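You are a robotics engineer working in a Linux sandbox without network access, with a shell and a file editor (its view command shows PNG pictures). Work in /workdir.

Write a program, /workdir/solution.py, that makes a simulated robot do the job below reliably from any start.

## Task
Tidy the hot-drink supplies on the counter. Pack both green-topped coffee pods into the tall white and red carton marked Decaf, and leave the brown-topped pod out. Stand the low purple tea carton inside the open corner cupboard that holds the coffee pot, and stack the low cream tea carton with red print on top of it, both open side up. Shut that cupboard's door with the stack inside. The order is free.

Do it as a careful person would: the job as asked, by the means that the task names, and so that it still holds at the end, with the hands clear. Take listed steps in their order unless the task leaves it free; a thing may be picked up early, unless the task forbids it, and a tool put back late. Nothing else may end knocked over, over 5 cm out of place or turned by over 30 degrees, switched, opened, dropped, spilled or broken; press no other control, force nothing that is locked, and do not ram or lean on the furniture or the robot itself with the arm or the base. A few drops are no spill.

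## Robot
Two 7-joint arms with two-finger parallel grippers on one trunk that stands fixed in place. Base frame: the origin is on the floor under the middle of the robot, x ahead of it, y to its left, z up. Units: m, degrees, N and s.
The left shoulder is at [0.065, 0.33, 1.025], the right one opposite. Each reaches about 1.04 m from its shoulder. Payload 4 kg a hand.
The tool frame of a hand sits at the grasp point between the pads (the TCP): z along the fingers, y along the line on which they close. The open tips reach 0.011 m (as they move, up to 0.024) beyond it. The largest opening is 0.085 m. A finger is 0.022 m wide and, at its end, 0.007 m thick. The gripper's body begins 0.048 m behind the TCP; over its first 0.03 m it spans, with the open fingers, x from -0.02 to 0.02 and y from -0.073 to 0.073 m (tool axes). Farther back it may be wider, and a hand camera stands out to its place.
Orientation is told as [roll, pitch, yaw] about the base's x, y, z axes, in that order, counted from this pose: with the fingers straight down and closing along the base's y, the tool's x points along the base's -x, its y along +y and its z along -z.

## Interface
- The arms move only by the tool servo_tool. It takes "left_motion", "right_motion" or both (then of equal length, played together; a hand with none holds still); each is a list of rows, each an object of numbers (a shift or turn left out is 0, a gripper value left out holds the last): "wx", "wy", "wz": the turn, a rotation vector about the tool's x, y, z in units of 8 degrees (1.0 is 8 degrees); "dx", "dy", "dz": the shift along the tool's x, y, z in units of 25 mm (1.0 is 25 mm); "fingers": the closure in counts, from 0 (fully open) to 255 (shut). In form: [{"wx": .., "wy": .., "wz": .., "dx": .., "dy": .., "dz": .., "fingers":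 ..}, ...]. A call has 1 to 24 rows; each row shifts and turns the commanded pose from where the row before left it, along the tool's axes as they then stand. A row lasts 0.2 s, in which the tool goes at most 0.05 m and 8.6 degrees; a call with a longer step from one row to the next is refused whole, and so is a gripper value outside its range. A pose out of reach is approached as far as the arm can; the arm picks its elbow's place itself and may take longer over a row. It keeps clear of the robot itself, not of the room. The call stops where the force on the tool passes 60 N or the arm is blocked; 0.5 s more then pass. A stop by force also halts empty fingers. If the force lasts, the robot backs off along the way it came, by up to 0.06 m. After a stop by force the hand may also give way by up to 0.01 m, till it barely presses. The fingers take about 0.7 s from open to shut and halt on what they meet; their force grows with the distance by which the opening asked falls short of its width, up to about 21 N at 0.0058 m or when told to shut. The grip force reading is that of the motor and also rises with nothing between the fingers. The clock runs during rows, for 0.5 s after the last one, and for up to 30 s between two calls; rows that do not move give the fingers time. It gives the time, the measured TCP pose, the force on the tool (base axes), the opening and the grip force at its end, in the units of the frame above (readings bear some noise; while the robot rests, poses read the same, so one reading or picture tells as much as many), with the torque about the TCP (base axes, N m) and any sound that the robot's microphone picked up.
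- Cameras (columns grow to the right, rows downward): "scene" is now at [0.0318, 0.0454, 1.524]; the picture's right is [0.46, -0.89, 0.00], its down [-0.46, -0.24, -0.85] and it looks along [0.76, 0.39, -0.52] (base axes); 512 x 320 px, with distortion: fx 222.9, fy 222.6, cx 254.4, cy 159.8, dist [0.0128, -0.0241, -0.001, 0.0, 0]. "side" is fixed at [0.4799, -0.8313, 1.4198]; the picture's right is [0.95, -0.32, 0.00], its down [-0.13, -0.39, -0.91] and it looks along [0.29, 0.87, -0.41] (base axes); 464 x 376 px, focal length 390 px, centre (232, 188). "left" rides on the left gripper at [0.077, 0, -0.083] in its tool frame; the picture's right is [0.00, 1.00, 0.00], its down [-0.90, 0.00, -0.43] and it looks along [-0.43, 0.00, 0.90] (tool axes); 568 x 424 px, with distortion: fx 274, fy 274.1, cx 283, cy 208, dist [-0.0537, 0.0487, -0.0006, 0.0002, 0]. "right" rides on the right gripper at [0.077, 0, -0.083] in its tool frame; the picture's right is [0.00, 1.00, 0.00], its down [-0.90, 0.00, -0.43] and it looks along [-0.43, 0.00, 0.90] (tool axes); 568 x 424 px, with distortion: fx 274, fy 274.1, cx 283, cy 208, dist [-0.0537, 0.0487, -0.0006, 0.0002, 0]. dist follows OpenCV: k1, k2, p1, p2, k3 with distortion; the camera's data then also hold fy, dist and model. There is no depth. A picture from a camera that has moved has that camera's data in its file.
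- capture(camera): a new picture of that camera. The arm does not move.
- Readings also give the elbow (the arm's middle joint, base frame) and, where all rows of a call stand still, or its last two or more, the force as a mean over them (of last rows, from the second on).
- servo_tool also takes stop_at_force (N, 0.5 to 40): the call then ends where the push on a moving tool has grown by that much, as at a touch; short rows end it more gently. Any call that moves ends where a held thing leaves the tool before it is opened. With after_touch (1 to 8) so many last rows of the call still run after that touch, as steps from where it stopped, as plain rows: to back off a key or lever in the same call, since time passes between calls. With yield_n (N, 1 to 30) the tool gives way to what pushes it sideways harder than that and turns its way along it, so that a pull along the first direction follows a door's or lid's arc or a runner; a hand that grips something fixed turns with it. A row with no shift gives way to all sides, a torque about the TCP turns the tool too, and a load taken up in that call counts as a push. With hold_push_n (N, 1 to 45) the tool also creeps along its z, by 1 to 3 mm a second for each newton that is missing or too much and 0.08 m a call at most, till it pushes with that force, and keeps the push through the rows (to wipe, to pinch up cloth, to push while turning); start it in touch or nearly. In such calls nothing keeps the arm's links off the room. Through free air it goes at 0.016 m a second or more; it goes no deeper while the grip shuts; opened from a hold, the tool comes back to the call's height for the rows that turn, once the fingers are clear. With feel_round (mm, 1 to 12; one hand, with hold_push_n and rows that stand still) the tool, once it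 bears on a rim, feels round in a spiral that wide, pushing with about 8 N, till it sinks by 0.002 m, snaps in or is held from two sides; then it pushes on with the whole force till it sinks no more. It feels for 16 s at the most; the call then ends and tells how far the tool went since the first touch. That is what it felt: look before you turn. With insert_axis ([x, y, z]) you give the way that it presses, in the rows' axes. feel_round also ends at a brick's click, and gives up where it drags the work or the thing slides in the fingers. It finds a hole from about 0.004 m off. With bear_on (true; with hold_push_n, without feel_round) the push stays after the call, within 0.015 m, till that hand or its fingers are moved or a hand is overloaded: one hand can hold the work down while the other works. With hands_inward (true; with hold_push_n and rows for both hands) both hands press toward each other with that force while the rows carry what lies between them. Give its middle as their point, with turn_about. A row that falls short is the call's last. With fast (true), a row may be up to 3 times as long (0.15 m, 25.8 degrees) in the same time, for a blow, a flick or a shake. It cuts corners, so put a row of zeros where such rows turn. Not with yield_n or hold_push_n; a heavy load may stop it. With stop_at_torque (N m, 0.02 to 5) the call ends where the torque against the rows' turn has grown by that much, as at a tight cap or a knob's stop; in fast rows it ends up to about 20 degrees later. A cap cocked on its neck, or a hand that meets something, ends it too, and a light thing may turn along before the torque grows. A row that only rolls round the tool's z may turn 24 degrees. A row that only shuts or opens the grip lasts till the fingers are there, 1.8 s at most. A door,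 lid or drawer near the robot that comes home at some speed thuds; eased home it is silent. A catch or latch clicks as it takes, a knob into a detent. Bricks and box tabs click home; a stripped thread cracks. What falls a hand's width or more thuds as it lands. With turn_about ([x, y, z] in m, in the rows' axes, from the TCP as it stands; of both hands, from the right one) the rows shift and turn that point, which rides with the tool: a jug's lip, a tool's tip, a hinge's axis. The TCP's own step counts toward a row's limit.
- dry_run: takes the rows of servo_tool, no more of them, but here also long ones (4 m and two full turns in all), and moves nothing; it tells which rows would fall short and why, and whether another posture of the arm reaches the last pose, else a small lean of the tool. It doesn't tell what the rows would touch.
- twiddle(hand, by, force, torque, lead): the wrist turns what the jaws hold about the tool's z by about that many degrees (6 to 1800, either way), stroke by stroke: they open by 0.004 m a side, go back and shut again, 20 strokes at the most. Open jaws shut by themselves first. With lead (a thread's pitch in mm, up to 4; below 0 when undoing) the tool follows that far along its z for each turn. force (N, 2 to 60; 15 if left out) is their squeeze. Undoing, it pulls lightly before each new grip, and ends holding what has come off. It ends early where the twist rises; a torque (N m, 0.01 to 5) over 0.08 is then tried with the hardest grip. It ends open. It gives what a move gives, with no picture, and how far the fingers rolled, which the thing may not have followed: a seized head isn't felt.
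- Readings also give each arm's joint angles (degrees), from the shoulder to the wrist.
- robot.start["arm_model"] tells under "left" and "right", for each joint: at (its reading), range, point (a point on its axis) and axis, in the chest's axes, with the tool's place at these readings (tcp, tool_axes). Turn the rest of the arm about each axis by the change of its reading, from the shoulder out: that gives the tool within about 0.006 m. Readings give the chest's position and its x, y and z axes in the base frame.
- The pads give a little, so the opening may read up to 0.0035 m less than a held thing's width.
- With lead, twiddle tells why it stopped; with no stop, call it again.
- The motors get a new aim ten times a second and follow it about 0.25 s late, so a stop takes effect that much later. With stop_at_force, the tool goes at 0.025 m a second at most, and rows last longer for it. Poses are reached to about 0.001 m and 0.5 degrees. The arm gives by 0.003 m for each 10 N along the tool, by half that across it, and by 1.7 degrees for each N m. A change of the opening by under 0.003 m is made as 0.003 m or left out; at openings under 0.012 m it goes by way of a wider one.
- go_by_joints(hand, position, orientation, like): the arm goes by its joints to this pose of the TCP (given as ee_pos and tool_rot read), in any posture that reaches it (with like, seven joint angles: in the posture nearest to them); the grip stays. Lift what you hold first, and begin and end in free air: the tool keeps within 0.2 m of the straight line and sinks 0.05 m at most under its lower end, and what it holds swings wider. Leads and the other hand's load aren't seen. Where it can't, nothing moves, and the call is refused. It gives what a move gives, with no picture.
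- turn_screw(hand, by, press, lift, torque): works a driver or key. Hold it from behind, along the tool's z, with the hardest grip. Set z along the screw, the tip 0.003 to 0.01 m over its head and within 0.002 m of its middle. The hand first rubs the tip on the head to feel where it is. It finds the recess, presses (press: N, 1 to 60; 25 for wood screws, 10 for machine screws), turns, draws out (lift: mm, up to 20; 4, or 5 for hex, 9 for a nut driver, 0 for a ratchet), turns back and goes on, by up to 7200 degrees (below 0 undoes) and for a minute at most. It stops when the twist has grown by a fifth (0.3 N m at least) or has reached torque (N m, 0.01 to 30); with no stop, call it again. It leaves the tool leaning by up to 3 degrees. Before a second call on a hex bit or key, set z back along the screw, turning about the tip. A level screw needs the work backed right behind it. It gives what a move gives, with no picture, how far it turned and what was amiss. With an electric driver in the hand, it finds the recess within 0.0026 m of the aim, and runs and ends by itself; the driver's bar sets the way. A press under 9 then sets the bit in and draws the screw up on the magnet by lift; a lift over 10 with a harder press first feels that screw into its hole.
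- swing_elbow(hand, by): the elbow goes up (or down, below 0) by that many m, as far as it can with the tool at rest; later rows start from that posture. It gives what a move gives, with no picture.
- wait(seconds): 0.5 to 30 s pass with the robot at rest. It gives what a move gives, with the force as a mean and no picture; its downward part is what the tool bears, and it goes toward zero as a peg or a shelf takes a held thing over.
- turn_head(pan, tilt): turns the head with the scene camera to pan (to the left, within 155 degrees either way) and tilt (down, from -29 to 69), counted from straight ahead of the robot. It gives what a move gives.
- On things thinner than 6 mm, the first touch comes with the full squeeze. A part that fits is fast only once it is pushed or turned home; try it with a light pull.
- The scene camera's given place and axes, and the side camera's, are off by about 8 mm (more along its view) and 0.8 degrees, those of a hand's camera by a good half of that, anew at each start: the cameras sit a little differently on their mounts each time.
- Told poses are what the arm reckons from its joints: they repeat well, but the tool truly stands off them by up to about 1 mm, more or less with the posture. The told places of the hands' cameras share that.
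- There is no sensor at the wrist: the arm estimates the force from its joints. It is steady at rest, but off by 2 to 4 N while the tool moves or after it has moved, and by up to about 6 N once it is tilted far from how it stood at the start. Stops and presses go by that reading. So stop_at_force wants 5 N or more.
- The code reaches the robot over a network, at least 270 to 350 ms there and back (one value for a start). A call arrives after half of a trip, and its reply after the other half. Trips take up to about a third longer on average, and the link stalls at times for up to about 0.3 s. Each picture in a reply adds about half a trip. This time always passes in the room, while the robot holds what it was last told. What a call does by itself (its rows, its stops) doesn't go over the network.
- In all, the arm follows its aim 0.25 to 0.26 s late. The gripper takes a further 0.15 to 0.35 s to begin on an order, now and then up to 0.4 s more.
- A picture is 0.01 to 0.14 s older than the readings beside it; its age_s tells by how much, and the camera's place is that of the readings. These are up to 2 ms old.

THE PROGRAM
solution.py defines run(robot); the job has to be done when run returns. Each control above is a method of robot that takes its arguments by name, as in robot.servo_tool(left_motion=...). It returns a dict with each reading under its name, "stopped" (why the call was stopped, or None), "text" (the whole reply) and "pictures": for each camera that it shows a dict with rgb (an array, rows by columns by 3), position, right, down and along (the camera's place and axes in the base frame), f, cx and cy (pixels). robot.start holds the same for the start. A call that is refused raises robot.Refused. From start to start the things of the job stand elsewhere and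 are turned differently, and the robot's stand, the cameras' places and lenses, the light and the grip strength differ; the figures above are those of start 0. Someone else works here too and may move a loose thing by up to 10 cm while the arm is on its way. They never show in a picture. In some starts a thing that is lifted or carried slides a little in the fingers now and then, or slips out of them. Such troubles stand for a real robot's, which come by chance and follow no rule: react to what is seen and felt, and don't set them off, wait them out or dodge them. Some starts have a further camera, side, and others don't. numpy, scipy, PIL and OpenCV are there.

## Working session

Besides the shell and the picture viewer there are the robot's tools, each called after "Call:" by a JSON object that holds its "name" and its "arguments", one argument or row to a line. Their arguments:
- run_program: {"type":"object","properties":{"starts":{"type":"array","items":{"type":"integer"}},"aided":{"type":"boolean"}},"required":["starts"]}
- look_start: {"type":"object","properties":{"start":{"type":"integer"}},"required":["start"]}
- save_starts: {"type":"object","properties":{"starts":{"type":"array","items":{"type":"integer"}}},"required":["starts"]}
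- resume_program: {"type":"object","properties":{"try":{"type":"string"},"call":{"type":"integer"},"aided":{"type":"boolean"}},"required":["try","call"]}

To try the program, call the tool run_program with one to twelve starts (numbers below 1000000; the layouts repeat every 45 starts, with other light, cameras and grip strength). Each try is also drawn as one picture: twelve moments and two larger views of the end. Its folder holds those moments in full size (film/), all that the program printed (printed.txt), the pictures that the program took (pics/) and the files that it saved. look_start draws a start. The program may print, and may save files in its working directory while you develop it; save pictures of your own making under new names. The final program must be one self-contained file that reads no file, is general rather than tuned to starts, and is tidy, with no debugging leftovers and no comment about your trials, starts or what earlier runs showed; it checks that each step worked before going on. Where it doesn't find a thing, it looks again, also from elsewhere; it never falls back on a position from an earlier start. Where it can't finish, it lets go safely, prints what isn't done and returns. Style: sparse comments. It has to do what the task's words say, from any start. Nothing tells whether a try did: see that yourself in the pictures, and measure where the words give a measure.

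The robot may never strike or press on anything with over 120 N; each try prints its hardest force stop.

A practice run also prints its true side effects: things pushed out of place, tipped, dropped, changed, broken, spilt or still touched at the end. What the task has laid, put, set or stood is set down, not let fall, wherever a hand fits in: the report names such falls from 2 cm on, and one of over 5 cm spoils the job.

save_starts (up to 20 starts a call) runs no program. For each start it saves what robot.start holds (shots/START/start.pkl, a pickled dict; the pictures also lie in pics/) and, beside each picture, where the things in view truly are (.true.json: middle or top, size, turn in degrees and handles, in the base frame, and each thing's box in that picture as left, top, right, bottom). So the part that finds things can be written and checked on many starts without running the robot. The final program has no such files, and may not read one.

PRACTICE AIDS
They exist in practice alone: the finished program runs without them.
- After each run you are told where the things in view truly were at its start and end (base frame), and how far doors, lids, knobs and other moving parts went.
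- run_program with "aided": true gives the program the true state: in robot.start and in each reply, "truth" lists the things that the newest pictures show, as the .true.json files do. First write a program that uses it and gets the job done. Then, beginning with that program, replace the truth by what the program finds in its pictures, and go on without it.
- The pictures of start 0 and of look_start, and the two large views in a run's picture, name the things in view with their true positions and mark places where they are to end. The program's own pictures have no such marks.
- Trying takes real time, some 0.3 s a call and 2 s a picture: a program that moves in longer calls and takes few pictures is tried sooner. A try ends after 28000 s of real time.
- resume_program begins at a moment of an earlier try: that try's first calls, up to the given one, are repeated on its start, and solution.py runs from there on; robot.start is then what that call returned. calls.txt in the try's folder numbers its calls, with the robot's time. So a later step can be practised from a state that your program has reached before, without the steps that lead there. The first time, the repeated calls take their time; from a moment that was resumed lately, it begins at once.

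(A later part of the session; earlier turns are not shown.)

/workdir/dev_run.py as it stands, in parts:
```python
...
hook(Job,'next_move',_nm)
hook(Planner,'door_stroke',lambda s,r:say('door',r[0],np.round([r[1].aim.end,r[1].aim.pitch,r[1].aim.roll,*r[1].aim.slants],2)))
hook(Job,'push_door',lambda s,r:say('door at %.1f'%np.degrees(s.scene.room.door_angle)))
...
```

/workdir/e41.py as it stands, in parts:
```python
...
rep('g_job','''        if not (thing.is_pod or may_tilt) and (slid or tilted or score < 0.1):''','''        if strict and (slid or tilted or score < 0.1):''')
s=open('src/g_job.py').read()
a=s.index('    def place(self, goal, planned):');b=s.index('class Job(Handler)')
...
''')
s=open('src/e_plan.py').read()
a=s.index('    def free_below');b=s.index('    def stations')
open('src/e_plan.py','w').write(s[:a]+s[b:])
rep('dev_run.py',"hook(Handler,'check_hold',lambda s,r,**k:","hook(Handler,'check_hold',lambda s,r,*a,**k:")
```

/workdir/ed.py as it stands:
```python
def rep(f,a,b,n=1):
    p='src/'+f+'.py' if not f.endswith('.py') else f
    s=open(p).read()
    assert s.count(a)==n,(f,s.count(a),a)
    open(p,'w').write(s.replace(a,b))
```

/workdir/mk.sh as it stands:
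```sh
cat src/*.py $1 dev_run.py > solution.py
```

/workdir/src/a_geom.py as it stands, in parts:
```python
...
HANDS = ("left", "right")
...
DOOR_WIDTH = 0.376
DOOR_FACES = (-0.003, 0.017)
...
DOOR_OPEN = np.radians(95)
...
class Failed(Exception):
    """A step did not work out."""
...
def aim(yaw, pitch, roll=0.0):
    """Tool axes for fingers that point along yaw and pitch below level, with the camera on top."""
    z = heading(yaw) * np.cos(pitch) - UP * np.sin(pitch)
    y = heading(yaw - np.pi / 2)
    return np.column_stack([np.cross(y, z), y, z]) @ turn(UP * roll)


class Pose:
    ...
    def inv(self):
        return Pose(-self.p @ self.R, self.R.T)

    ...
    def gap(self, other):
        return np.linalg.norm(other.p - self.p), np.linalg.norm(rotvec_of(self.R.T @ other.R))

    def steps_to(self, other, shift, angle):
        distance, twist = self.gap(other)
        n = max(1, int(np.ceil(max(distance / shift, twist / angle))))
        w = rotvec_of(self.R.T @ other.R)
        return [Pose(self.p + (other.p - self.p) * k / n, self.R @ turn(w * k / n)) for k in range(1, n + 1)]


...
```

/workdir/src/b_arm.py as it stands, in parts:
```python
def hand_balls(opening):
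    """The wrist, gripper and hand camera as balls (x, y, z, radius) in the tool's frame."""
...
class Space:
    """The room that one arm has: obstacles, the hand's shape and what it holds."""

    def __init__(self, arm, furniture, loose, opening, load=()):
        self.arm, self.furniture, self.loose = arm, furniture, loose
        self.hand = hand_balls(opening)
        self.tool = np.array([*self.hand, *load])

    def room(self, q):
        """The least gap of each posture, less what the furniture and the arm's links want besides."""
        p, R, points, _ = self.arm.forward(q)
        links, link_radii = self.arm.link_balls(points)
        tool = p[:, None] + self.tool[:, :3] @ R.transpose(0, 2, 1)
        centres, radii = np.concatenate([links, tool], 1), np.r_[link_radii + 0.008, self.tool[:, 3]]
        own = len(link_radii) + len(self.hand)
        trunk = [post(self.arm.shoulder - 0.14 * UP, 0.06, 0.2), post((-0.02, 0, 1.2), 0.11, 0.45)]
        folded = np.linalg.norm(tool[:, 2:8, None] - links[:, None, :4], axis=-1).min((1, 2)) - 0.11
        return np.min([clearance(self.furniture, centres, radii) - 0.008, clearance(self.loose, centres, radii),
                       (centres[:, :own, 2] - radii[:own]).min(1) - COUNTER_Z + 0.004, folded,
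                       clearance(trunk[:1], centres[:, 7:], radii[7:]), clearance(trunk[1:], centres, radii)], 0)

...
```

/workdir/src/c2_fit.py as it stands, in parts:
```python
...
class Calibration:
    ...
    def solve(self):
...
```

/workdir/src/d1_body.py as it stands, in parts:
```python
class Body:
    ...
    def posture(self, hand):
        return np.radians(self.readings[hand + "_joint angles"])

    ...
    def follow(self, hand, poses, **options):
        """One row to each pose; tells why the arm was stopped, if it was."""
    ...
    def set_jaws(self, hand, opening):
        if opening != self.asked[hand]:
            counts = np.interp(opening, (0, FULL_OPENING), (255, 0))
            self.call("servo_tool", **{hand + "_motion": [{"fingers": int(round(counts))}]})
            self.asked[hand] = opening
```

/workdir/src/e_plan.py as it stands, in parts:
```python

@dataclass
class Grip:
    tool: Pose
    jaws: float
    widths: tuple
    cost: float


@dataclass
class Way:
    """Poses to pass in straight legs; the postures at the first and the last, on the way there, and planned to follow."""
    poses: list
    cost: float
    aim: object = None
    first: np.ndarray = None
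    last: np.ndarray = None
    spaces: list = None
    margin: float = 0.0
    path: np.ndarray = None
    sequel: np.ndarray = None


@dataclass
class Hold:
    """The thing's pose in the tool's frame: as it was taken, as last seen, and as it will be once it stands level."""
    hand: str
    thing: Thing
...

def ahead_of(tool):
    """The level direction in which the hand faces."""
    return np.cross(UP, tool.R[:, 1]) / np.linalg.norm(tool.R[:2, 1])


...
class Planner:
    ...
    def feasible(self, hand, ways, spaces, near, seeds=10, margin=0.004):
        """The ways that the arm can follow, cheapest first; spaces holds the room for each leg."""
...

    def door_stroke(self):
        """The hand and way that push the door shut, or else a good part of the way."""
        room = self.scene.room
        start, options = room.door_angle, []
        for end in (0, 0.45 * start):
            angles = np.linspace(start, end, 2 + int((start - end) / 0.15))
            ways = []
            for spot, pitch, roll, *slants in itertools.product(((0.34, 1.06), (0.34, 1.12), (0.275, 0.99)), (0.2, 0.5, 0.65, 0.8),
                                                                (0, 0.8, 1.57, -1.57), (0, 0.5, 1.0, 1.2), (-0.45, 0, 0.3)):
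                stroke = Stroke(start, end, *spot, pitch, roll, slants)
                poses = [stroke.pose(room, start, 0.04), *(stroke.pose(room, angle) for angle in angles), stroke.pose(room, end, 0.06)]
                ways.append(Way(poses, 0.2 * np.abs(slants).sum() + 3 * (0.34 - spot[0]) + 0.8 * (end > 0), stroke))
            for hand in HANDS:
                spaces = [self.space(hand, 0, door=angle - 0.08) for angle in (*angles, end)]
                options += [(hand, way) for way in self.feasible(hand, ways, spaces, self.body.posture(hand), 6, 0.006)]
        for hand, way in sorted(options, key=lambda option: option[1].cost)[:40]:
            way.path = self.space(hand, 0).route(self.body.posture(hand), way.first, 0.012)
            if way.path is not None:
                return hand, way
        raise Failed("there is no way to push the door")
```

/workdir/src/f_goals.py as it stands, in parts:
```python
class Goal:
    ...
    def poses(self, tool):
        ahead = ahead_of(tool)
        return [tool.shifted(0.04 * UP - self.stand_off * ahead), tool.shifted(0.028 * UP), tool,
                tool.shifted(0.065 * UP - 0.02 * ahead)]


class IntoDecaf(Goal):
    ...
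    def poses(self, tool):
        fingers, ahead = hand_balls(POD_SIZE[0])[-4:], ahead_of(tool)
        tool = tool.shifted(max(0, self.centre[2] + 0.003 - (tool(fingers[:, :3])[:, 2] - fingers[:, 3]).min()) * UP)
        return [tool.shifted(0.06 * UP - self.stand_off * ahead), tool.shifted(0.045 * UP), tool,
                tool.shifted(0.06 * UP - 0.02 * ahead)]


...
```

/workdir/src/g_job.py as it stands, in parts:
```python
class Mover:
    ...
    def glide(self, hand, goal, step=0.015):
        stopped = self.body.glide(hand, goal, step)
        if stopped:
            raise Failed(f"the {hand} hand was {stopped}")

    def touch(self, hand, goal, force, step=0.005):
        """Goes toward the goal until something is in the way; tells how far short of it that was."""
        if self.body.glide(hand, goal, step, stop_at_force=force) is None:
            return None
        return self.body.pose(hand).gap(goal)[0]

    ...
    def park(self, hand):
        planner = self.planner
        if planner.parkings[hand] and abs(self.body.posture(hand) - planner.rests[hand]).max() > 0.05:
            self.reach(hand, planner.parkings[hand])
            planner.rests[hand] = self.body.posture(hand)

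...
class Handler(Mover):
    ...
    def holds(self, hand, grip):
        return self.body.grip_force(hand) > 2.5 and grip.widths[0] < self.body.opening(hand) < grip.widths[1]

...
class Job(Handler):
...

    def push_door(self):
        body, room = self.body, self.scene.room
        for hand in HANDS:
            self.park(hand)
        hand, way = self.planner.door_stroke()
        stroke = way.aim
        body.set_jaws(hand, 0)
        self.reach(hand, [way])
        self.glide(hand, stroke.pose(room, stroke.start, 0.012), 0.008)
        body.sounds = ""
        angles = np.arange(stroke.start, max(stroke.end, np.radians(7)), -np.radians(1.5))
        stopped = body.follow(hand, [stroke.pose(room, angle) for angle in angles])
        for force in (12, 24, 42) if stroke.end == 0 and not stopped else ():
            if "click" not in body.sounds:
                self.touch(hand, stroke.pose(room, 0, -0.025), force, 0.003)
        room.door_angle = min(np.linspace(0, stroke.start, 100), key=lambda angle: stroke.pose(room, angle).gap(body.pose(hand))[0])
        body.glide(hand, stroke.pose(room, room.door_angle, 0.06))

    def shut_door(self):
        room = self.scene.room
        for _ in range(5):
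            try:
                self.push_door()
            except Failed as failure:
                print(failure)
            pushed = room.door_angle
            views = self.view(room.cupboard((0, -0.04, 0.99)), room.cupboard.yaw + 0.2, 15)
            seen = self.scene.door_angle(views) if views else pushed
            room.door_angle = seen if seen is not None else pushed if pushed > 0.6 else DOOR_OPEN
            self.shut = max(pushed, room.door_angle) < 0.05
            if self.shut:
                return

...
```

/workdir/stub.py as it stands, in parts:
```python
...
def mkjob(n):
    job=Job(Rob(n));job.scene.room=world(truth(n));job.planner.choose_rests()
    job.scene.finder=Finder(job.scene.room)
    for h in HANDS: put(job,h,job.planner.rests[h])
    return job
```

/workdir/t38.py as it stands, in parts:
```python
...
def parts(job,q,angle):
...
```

```bash
cd /workdir; cat > e42.py <<'EOF'
from ed import rep
s=open('src/e_plan.py').read()
a=s.index('@dataclass\nclass Stroke');b=s.index('def ahead_of')
s=s[:a]+'''@dataclass
class Stroke:
    """A push with shut fingers on the door's outer face: their height, pitch and slant at the open and at the shut door."""
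    room: Room
    opened: np.ndarray
    shut: np.ndarray
    roll: float
    end: float

    def pose(self, angle, gap=0.0, radius=0.35):
        door = self.room.door(angle)
        height, pitch, slant = self.shut + (self.opened - self.shut) * angle / DOOR_OPEN
        R = aim(door.yaw + np.pi / 2 + slant, pitch, self.roll)
        tips = hand_balls(0)[-4:] * (1, 0, 1, 1) + (0, 0, 0, 0.002)
        reach = (tips[:, :3] @ R.T @ door.R[:, 1] + tips[:, 3]).max()
        return Pose(door((radius, DOOR_FACES[0] - reach - gap, height)), R)

    def approach(self, rest):
        """From the hand's rest round the door's free edge, if that is in the way, to before its outer face."""
        angle = self.room.door_angle
        inward = np.clip(self.room.door().inv()(rest.p)[1] + 0.05, 0, 0.1)
        radius = DOOR_WIDTH + 0.05 if inward else 0.35
        return [rest, self.pose(angle, 0.045 - inward, radius), self.pose(angle, 0.045, radius), self.pose(angle, 0.045)]


'''+s[b:]
a=s.index('    def door_stroke')
s=s[:a]+'''    def door_stroke(self):
        """The hand and way that push the door shut, or else a good part of the way."""
        room = self.scene.room
        opened = [np.array([wrist - 0.25 * np.sin(pitch), pitch, slant])
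                  for wrist in (1.27, 1.3) for pitch in (0.35, 0.55, 0.75) for slant in (0.6, 1.2, 1.4)]
        shut = [np.array([1.12, pitch, slant]) for pitch in (0.3, 0.6) for slant in (-0.35, 0.1)]
        for end, hand in itertools.product((0, 0.45 * room.door_angle), HANDS):
            angles = np.linspace(room.door_angle, end, 2 + int((room.door_angle - end) / 0.15))
            strokes = [Stroke(room, *shape, end) for shape in itertools.product(opened, shut, (-1.57, -0.4, 0, 0.4, 0.8, 1.57))]
            ways = [Way([*stroke.approach(self.body.pose(hand)), *map(stroke.pose, angles), stroke.pose(end, 0.06)],
                        0.2 * abs(stroke.shut[2]) + 0.1 * abs(stroke.roll), stroke) for stroke in strokes]
            spaces = [self.space(hand, 0, door=angle) for angle in [room.door_angle - 0.02] * 3 + [*(angles - 0.08), end - 0.08]]
            for space in spaces:
                space.elbow_room = 0.022
            for seeds in (1, 5):
                found = self.feasible(hand, ways, spaces, self.body.posture(hand), seeds, 0.006)
                if found:
                    return hand, found[0]
        raise Failed("there is no way to push the door")
'''
open('src/e_plan.py','w').write(s)
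rep('b_arm','''    """The room that one arm has: obstacles, the hand's shape and what it holds."""

''','''    """The room that one arm has: obstacles, the hand's shape and what it holds."""
    elbow_room = 0.008

''')
rep('b_arm','np.r_[link_radii + 0.008, self.tool[:, 3]]','np.r_[link_radii + self.elbow_room, self.tool[:, 3]]')
s=open('src/g_job.py').read()
a=s.index('    def push_door');b=s.index('    def shut_door')
s=s[:a]+'''    def push_door(self):
        body, room = self.body, self.scene.room
        for hand in HANDS:
            self.park(hand)
        hand, way = self.planner.door_stroke()
        stroke, start = way.aim, room.door_angle
        body.set_jaws(hand, 0)
        self.reach(hand, [way])
        for leg in (1, 2, 3):
            if body.glide(hand, way.poses[leg], 0.012):
                for pose in way.poses[leg - 1::-1]:
                    body.glide(hand, pose)
                raise Failed("the hand could not get round the door")
        self.glide(hand, stroke.pose(start, 0.012), 0.008)
        body.sounds = ""
        stopped = body.follow(hand, map(stroke.pose, np.arange(start, max(stroke.end, np.radians(7)), -np.radians(1.5))))
        for force in (12, 24, 42) if stroke.end == 0 and not stopped else ():
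            if "click" not in body.sounds:
                self.touch(hand, stroke.pose(0, -0.025), force, 0.003)
        room.door_angle = min(np.linspace(0, start, 100), key=lambda angle: stroke.pose(angle).gap(body.pose(hand))[0])
        body.glide(hand, stroke.pose(room.door_angle, 0.06))

'''+s[b:]
open('src/g_job.py','w').write(s)
rep('dev_run.py',"np.round([r[1].aim.end,r[1].aim.pitch,r[1].aim.roll,*r[1].aim.slants],2)","np.round([r[1].aim.end,*r[1].aim.opened,*r[1].aim.shut,r[1].aim.roll,r[1].cost],2)")
EOF
python3 e42.py; cat > t39.py <<'EOF'
from t38 import *
for n in map(int,sys.argv[2:]):
  for ang in map(float,sys.argv[1].split(',')):
    job=mkjob(n);room=job.scene.room;room.door_angle=np.radians(ang);t=time.time()
    try: h,w=job.planner.door_stroke()
    except Failed as e: print(n,ang,e);continue
    t=time.time()-t
    arm=job.body.arms[h];q=w.first[None];out=[]
    A=[room.door_angle]*3+list(np.linspace(room.door_angle,w.aim.end,len(w.poses)-5))+[w.aim.end]
    for P,a in zip(w.poses[1:],A):
        for s in arm.pose(q).steps_to(P,0.02,0.1):
            q=arm.solve(s.p,s.R,q,3)[0];o=parts(job,q,a)[0]
            if len(out)>0 and a!=room.door_angle: o[0]=9
            out.append(o)
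        o=parts(job,q,a)[0];out.append(o)
    print(n,ang,h,'%.0fs'%t,w.aim.end,w.aim.opened.round(2),w.aim.shut,w.aim.roll,'%.2f'%w.cost,np.int32(1000*np.min(out,0)),'rest j1 %.0f'%np.degrees(job.planner.rests[h][0]),'dq %.2f'%abs(w.first-job.planner.rests[h]).max())
EOF
python3 t39.py 95 1 46 9 11 6 10 37 20 2 0 24 27; python3 t39.py 70,45,20,4 1 10 24
```

```text
1 95.0 left 1s 0 [1.21 0.35 1.2 ] [ 1.12  0.6  -0.35] 0.4 0.85 [ 15  45  19  19  93 108  44] rest j1 3 dq 0.00
46 95.0 left 1s 0 [1.21 0.35 1.4 ] [1.12 0.6  0.1 ] 0.8 0.85 [20 95 16 22 88 99 28] rest j1 3 dq 0.00
9 95.0 left 1s 0 [1.21 0.35 1.4 ] [1.12 0.6  0.1 ] 0.8 0.90 [ 20  57  16  22 105 102 100] rest j1 3 dq 0.00
11 95.0 left 1s 0 [1.21 0.35 1.4 ] [1.12 0.6  0.1 ] 0.4 0.77 [  9  41  28  22  77 110 137] rest j1 33 dq 0.00
6 95.0 left 1s 0 [1.21 0.35 1.2 ] [1.12 0.6  0.1 ] 0.4 0.78 [ 15  45  19  22 105 129 155] rest j1 33 dq 0.00
10 95.0 left 1s 0 [1.1  0.75 1.4 ] [ 1.12  0.6  -0.35] -1.57 1.11 [ 11  44  56  22  97  65 163] rest j1 68 dq 0.00
37 95.0 left 1s 0 [1.21 0.35 1.4 ] [1.12 0.6  0.1 ] 1.57 0.99 [ 14  37  20  20 111  92  89] rest j1 -2 dq 0.00
20 95.0 left 1s 0 [1.21 0.35 1.4 ] [1.12 0.6  0.1 ] 0.4 0.78 [  9  48  28  22  96 113 144] rest j1 33 dq 0.00
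2 95.0 left 1s 0 [1.21 0.35 1.4 ] [1.12 0.6  0.1 ] 0.4 0.78 [  9  48  28  22  96 113 145] rest j1 33 dq 0.00
0 95.0 left 1s 0 [1.13 0.75 1.4 ] [1.12 0.6  0.1 ] -1.57 0.56 [ 11  66  26  20 135  96  48] rest j1 33 dq 0.00
24 95.0 left 1s 0 [1.14 0.55 1.4 ] [ 1.12  0.3  -0.35] 1.57 0.66 [  2  85  43  23 171 192  69] rest j1 43 dq 0.00
27 95.0 left 1s 0 [1.14 0.55 1.4 ] [ 1.12  0.3  -0.35] 1.57 0.66 [  2  85  43  23 171 192  69] rest j1 43 dq 0.00
1 70.0 left 1s 0 [1.13 0.75 1.4 ] [1.12 0.6  0.1 ] 1.57 0.62 [  9  45 104  20  69  50  59] rest j1 3 dq 0.00
1 45.0 left 1s 0 [1.13 0.75 0.6 ] [1.12 0.6  0.1 ] 0 0.26 [ 16 113 101  23 175 165  43] rest j1 3 dq 0.00
1 20.0 left 1s 0 [1.14 0.55 0.6 ] [1.12 0.6  0.1 ] 0 0.22 [ 27  47 104  23 178 259 130] rest j1 3 dq 0.00
1 4.0 left 1s 0 [1.18 0.35 0.6 ] [1.12 0.3  0.1 ] 0 0.22 [ 62  63 104  23 179 270 129] rest j1 3 dq 0.00
10 70.0 left 1s 0 [1.17 0.55 1.4 ] [ 1.12  0.6  -0.35] -1.57 1.07 [ 13  59 101  22 111  75 141] rest j1 68 dq 0.00
10 45.0 left 1s 0 [1.13 0.75 1.4 ] [1.12 0.6  0.1 ] 0 0.22 [  7  76 177  23 173 194 142] rest j1 68 dq 0.00
10 20.0 left 1s 0 [1.1  0.75 0.6 ] [1.12 0.3  0.1 ] -0.4 0.21 [ 59  80 203  24 181 202 149] rest j1 68 dq 0.00
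10 4.0 left 1s 0 [1.18 0.35 0.6 ] [1.12 0.3  0.1 ] -0.4 0.21 [ 67  90 207  24 182 259 131] rest j1 68 dq 0.00
24 70.0 left 1s 0 [1.13 0.75 1.4 ] [ 1.12  0.3  -0.35] 0 0.39 [  3 129  58  21 176 230 113] rest j1 43 dq 0.00
24 45.0 left 1s 0 [1.14 0.55 1.2 ] [ 1.12  0.3  -0.35] 0 0.34 [ 44 126  71  21 176 251 119] rest j1 43 dq 0.00
24 20.0 left 1s 0 [1.18 0.35 1.4 ] [ 1.12  0.3  -0.35] 0 0.45 [ 54 140  62  21 176 279  87] rest j1 43 dq 0.00
24 4.0 left 1s 0 [1.13 0.75 0.6 ] [ 1.12  0.6  -0.35] -0.4 0.53 [ 17 134  34  21 176 280 109] rest j1 43 dq 0.00
```

```bash
cd /workdir; sh mk.sh && python3 -c "import solution" && cat t28.py; free -m
```

```text
import resource,runpy,sys
sys.argv=['rp.py','runs/020_start11']
try: runpy.run_path('rp.py',run_name='__main__')
except BaseException as e: print(type(e),e)
print('peak MB',resource.getrusage(resource.RUSAGE_SELF).ru_maxrss/1024)
               total        used        free      shared  buff/cache   available
Mem:            3984         386        3336          13         486        3598
Swap:              0           0           0
```

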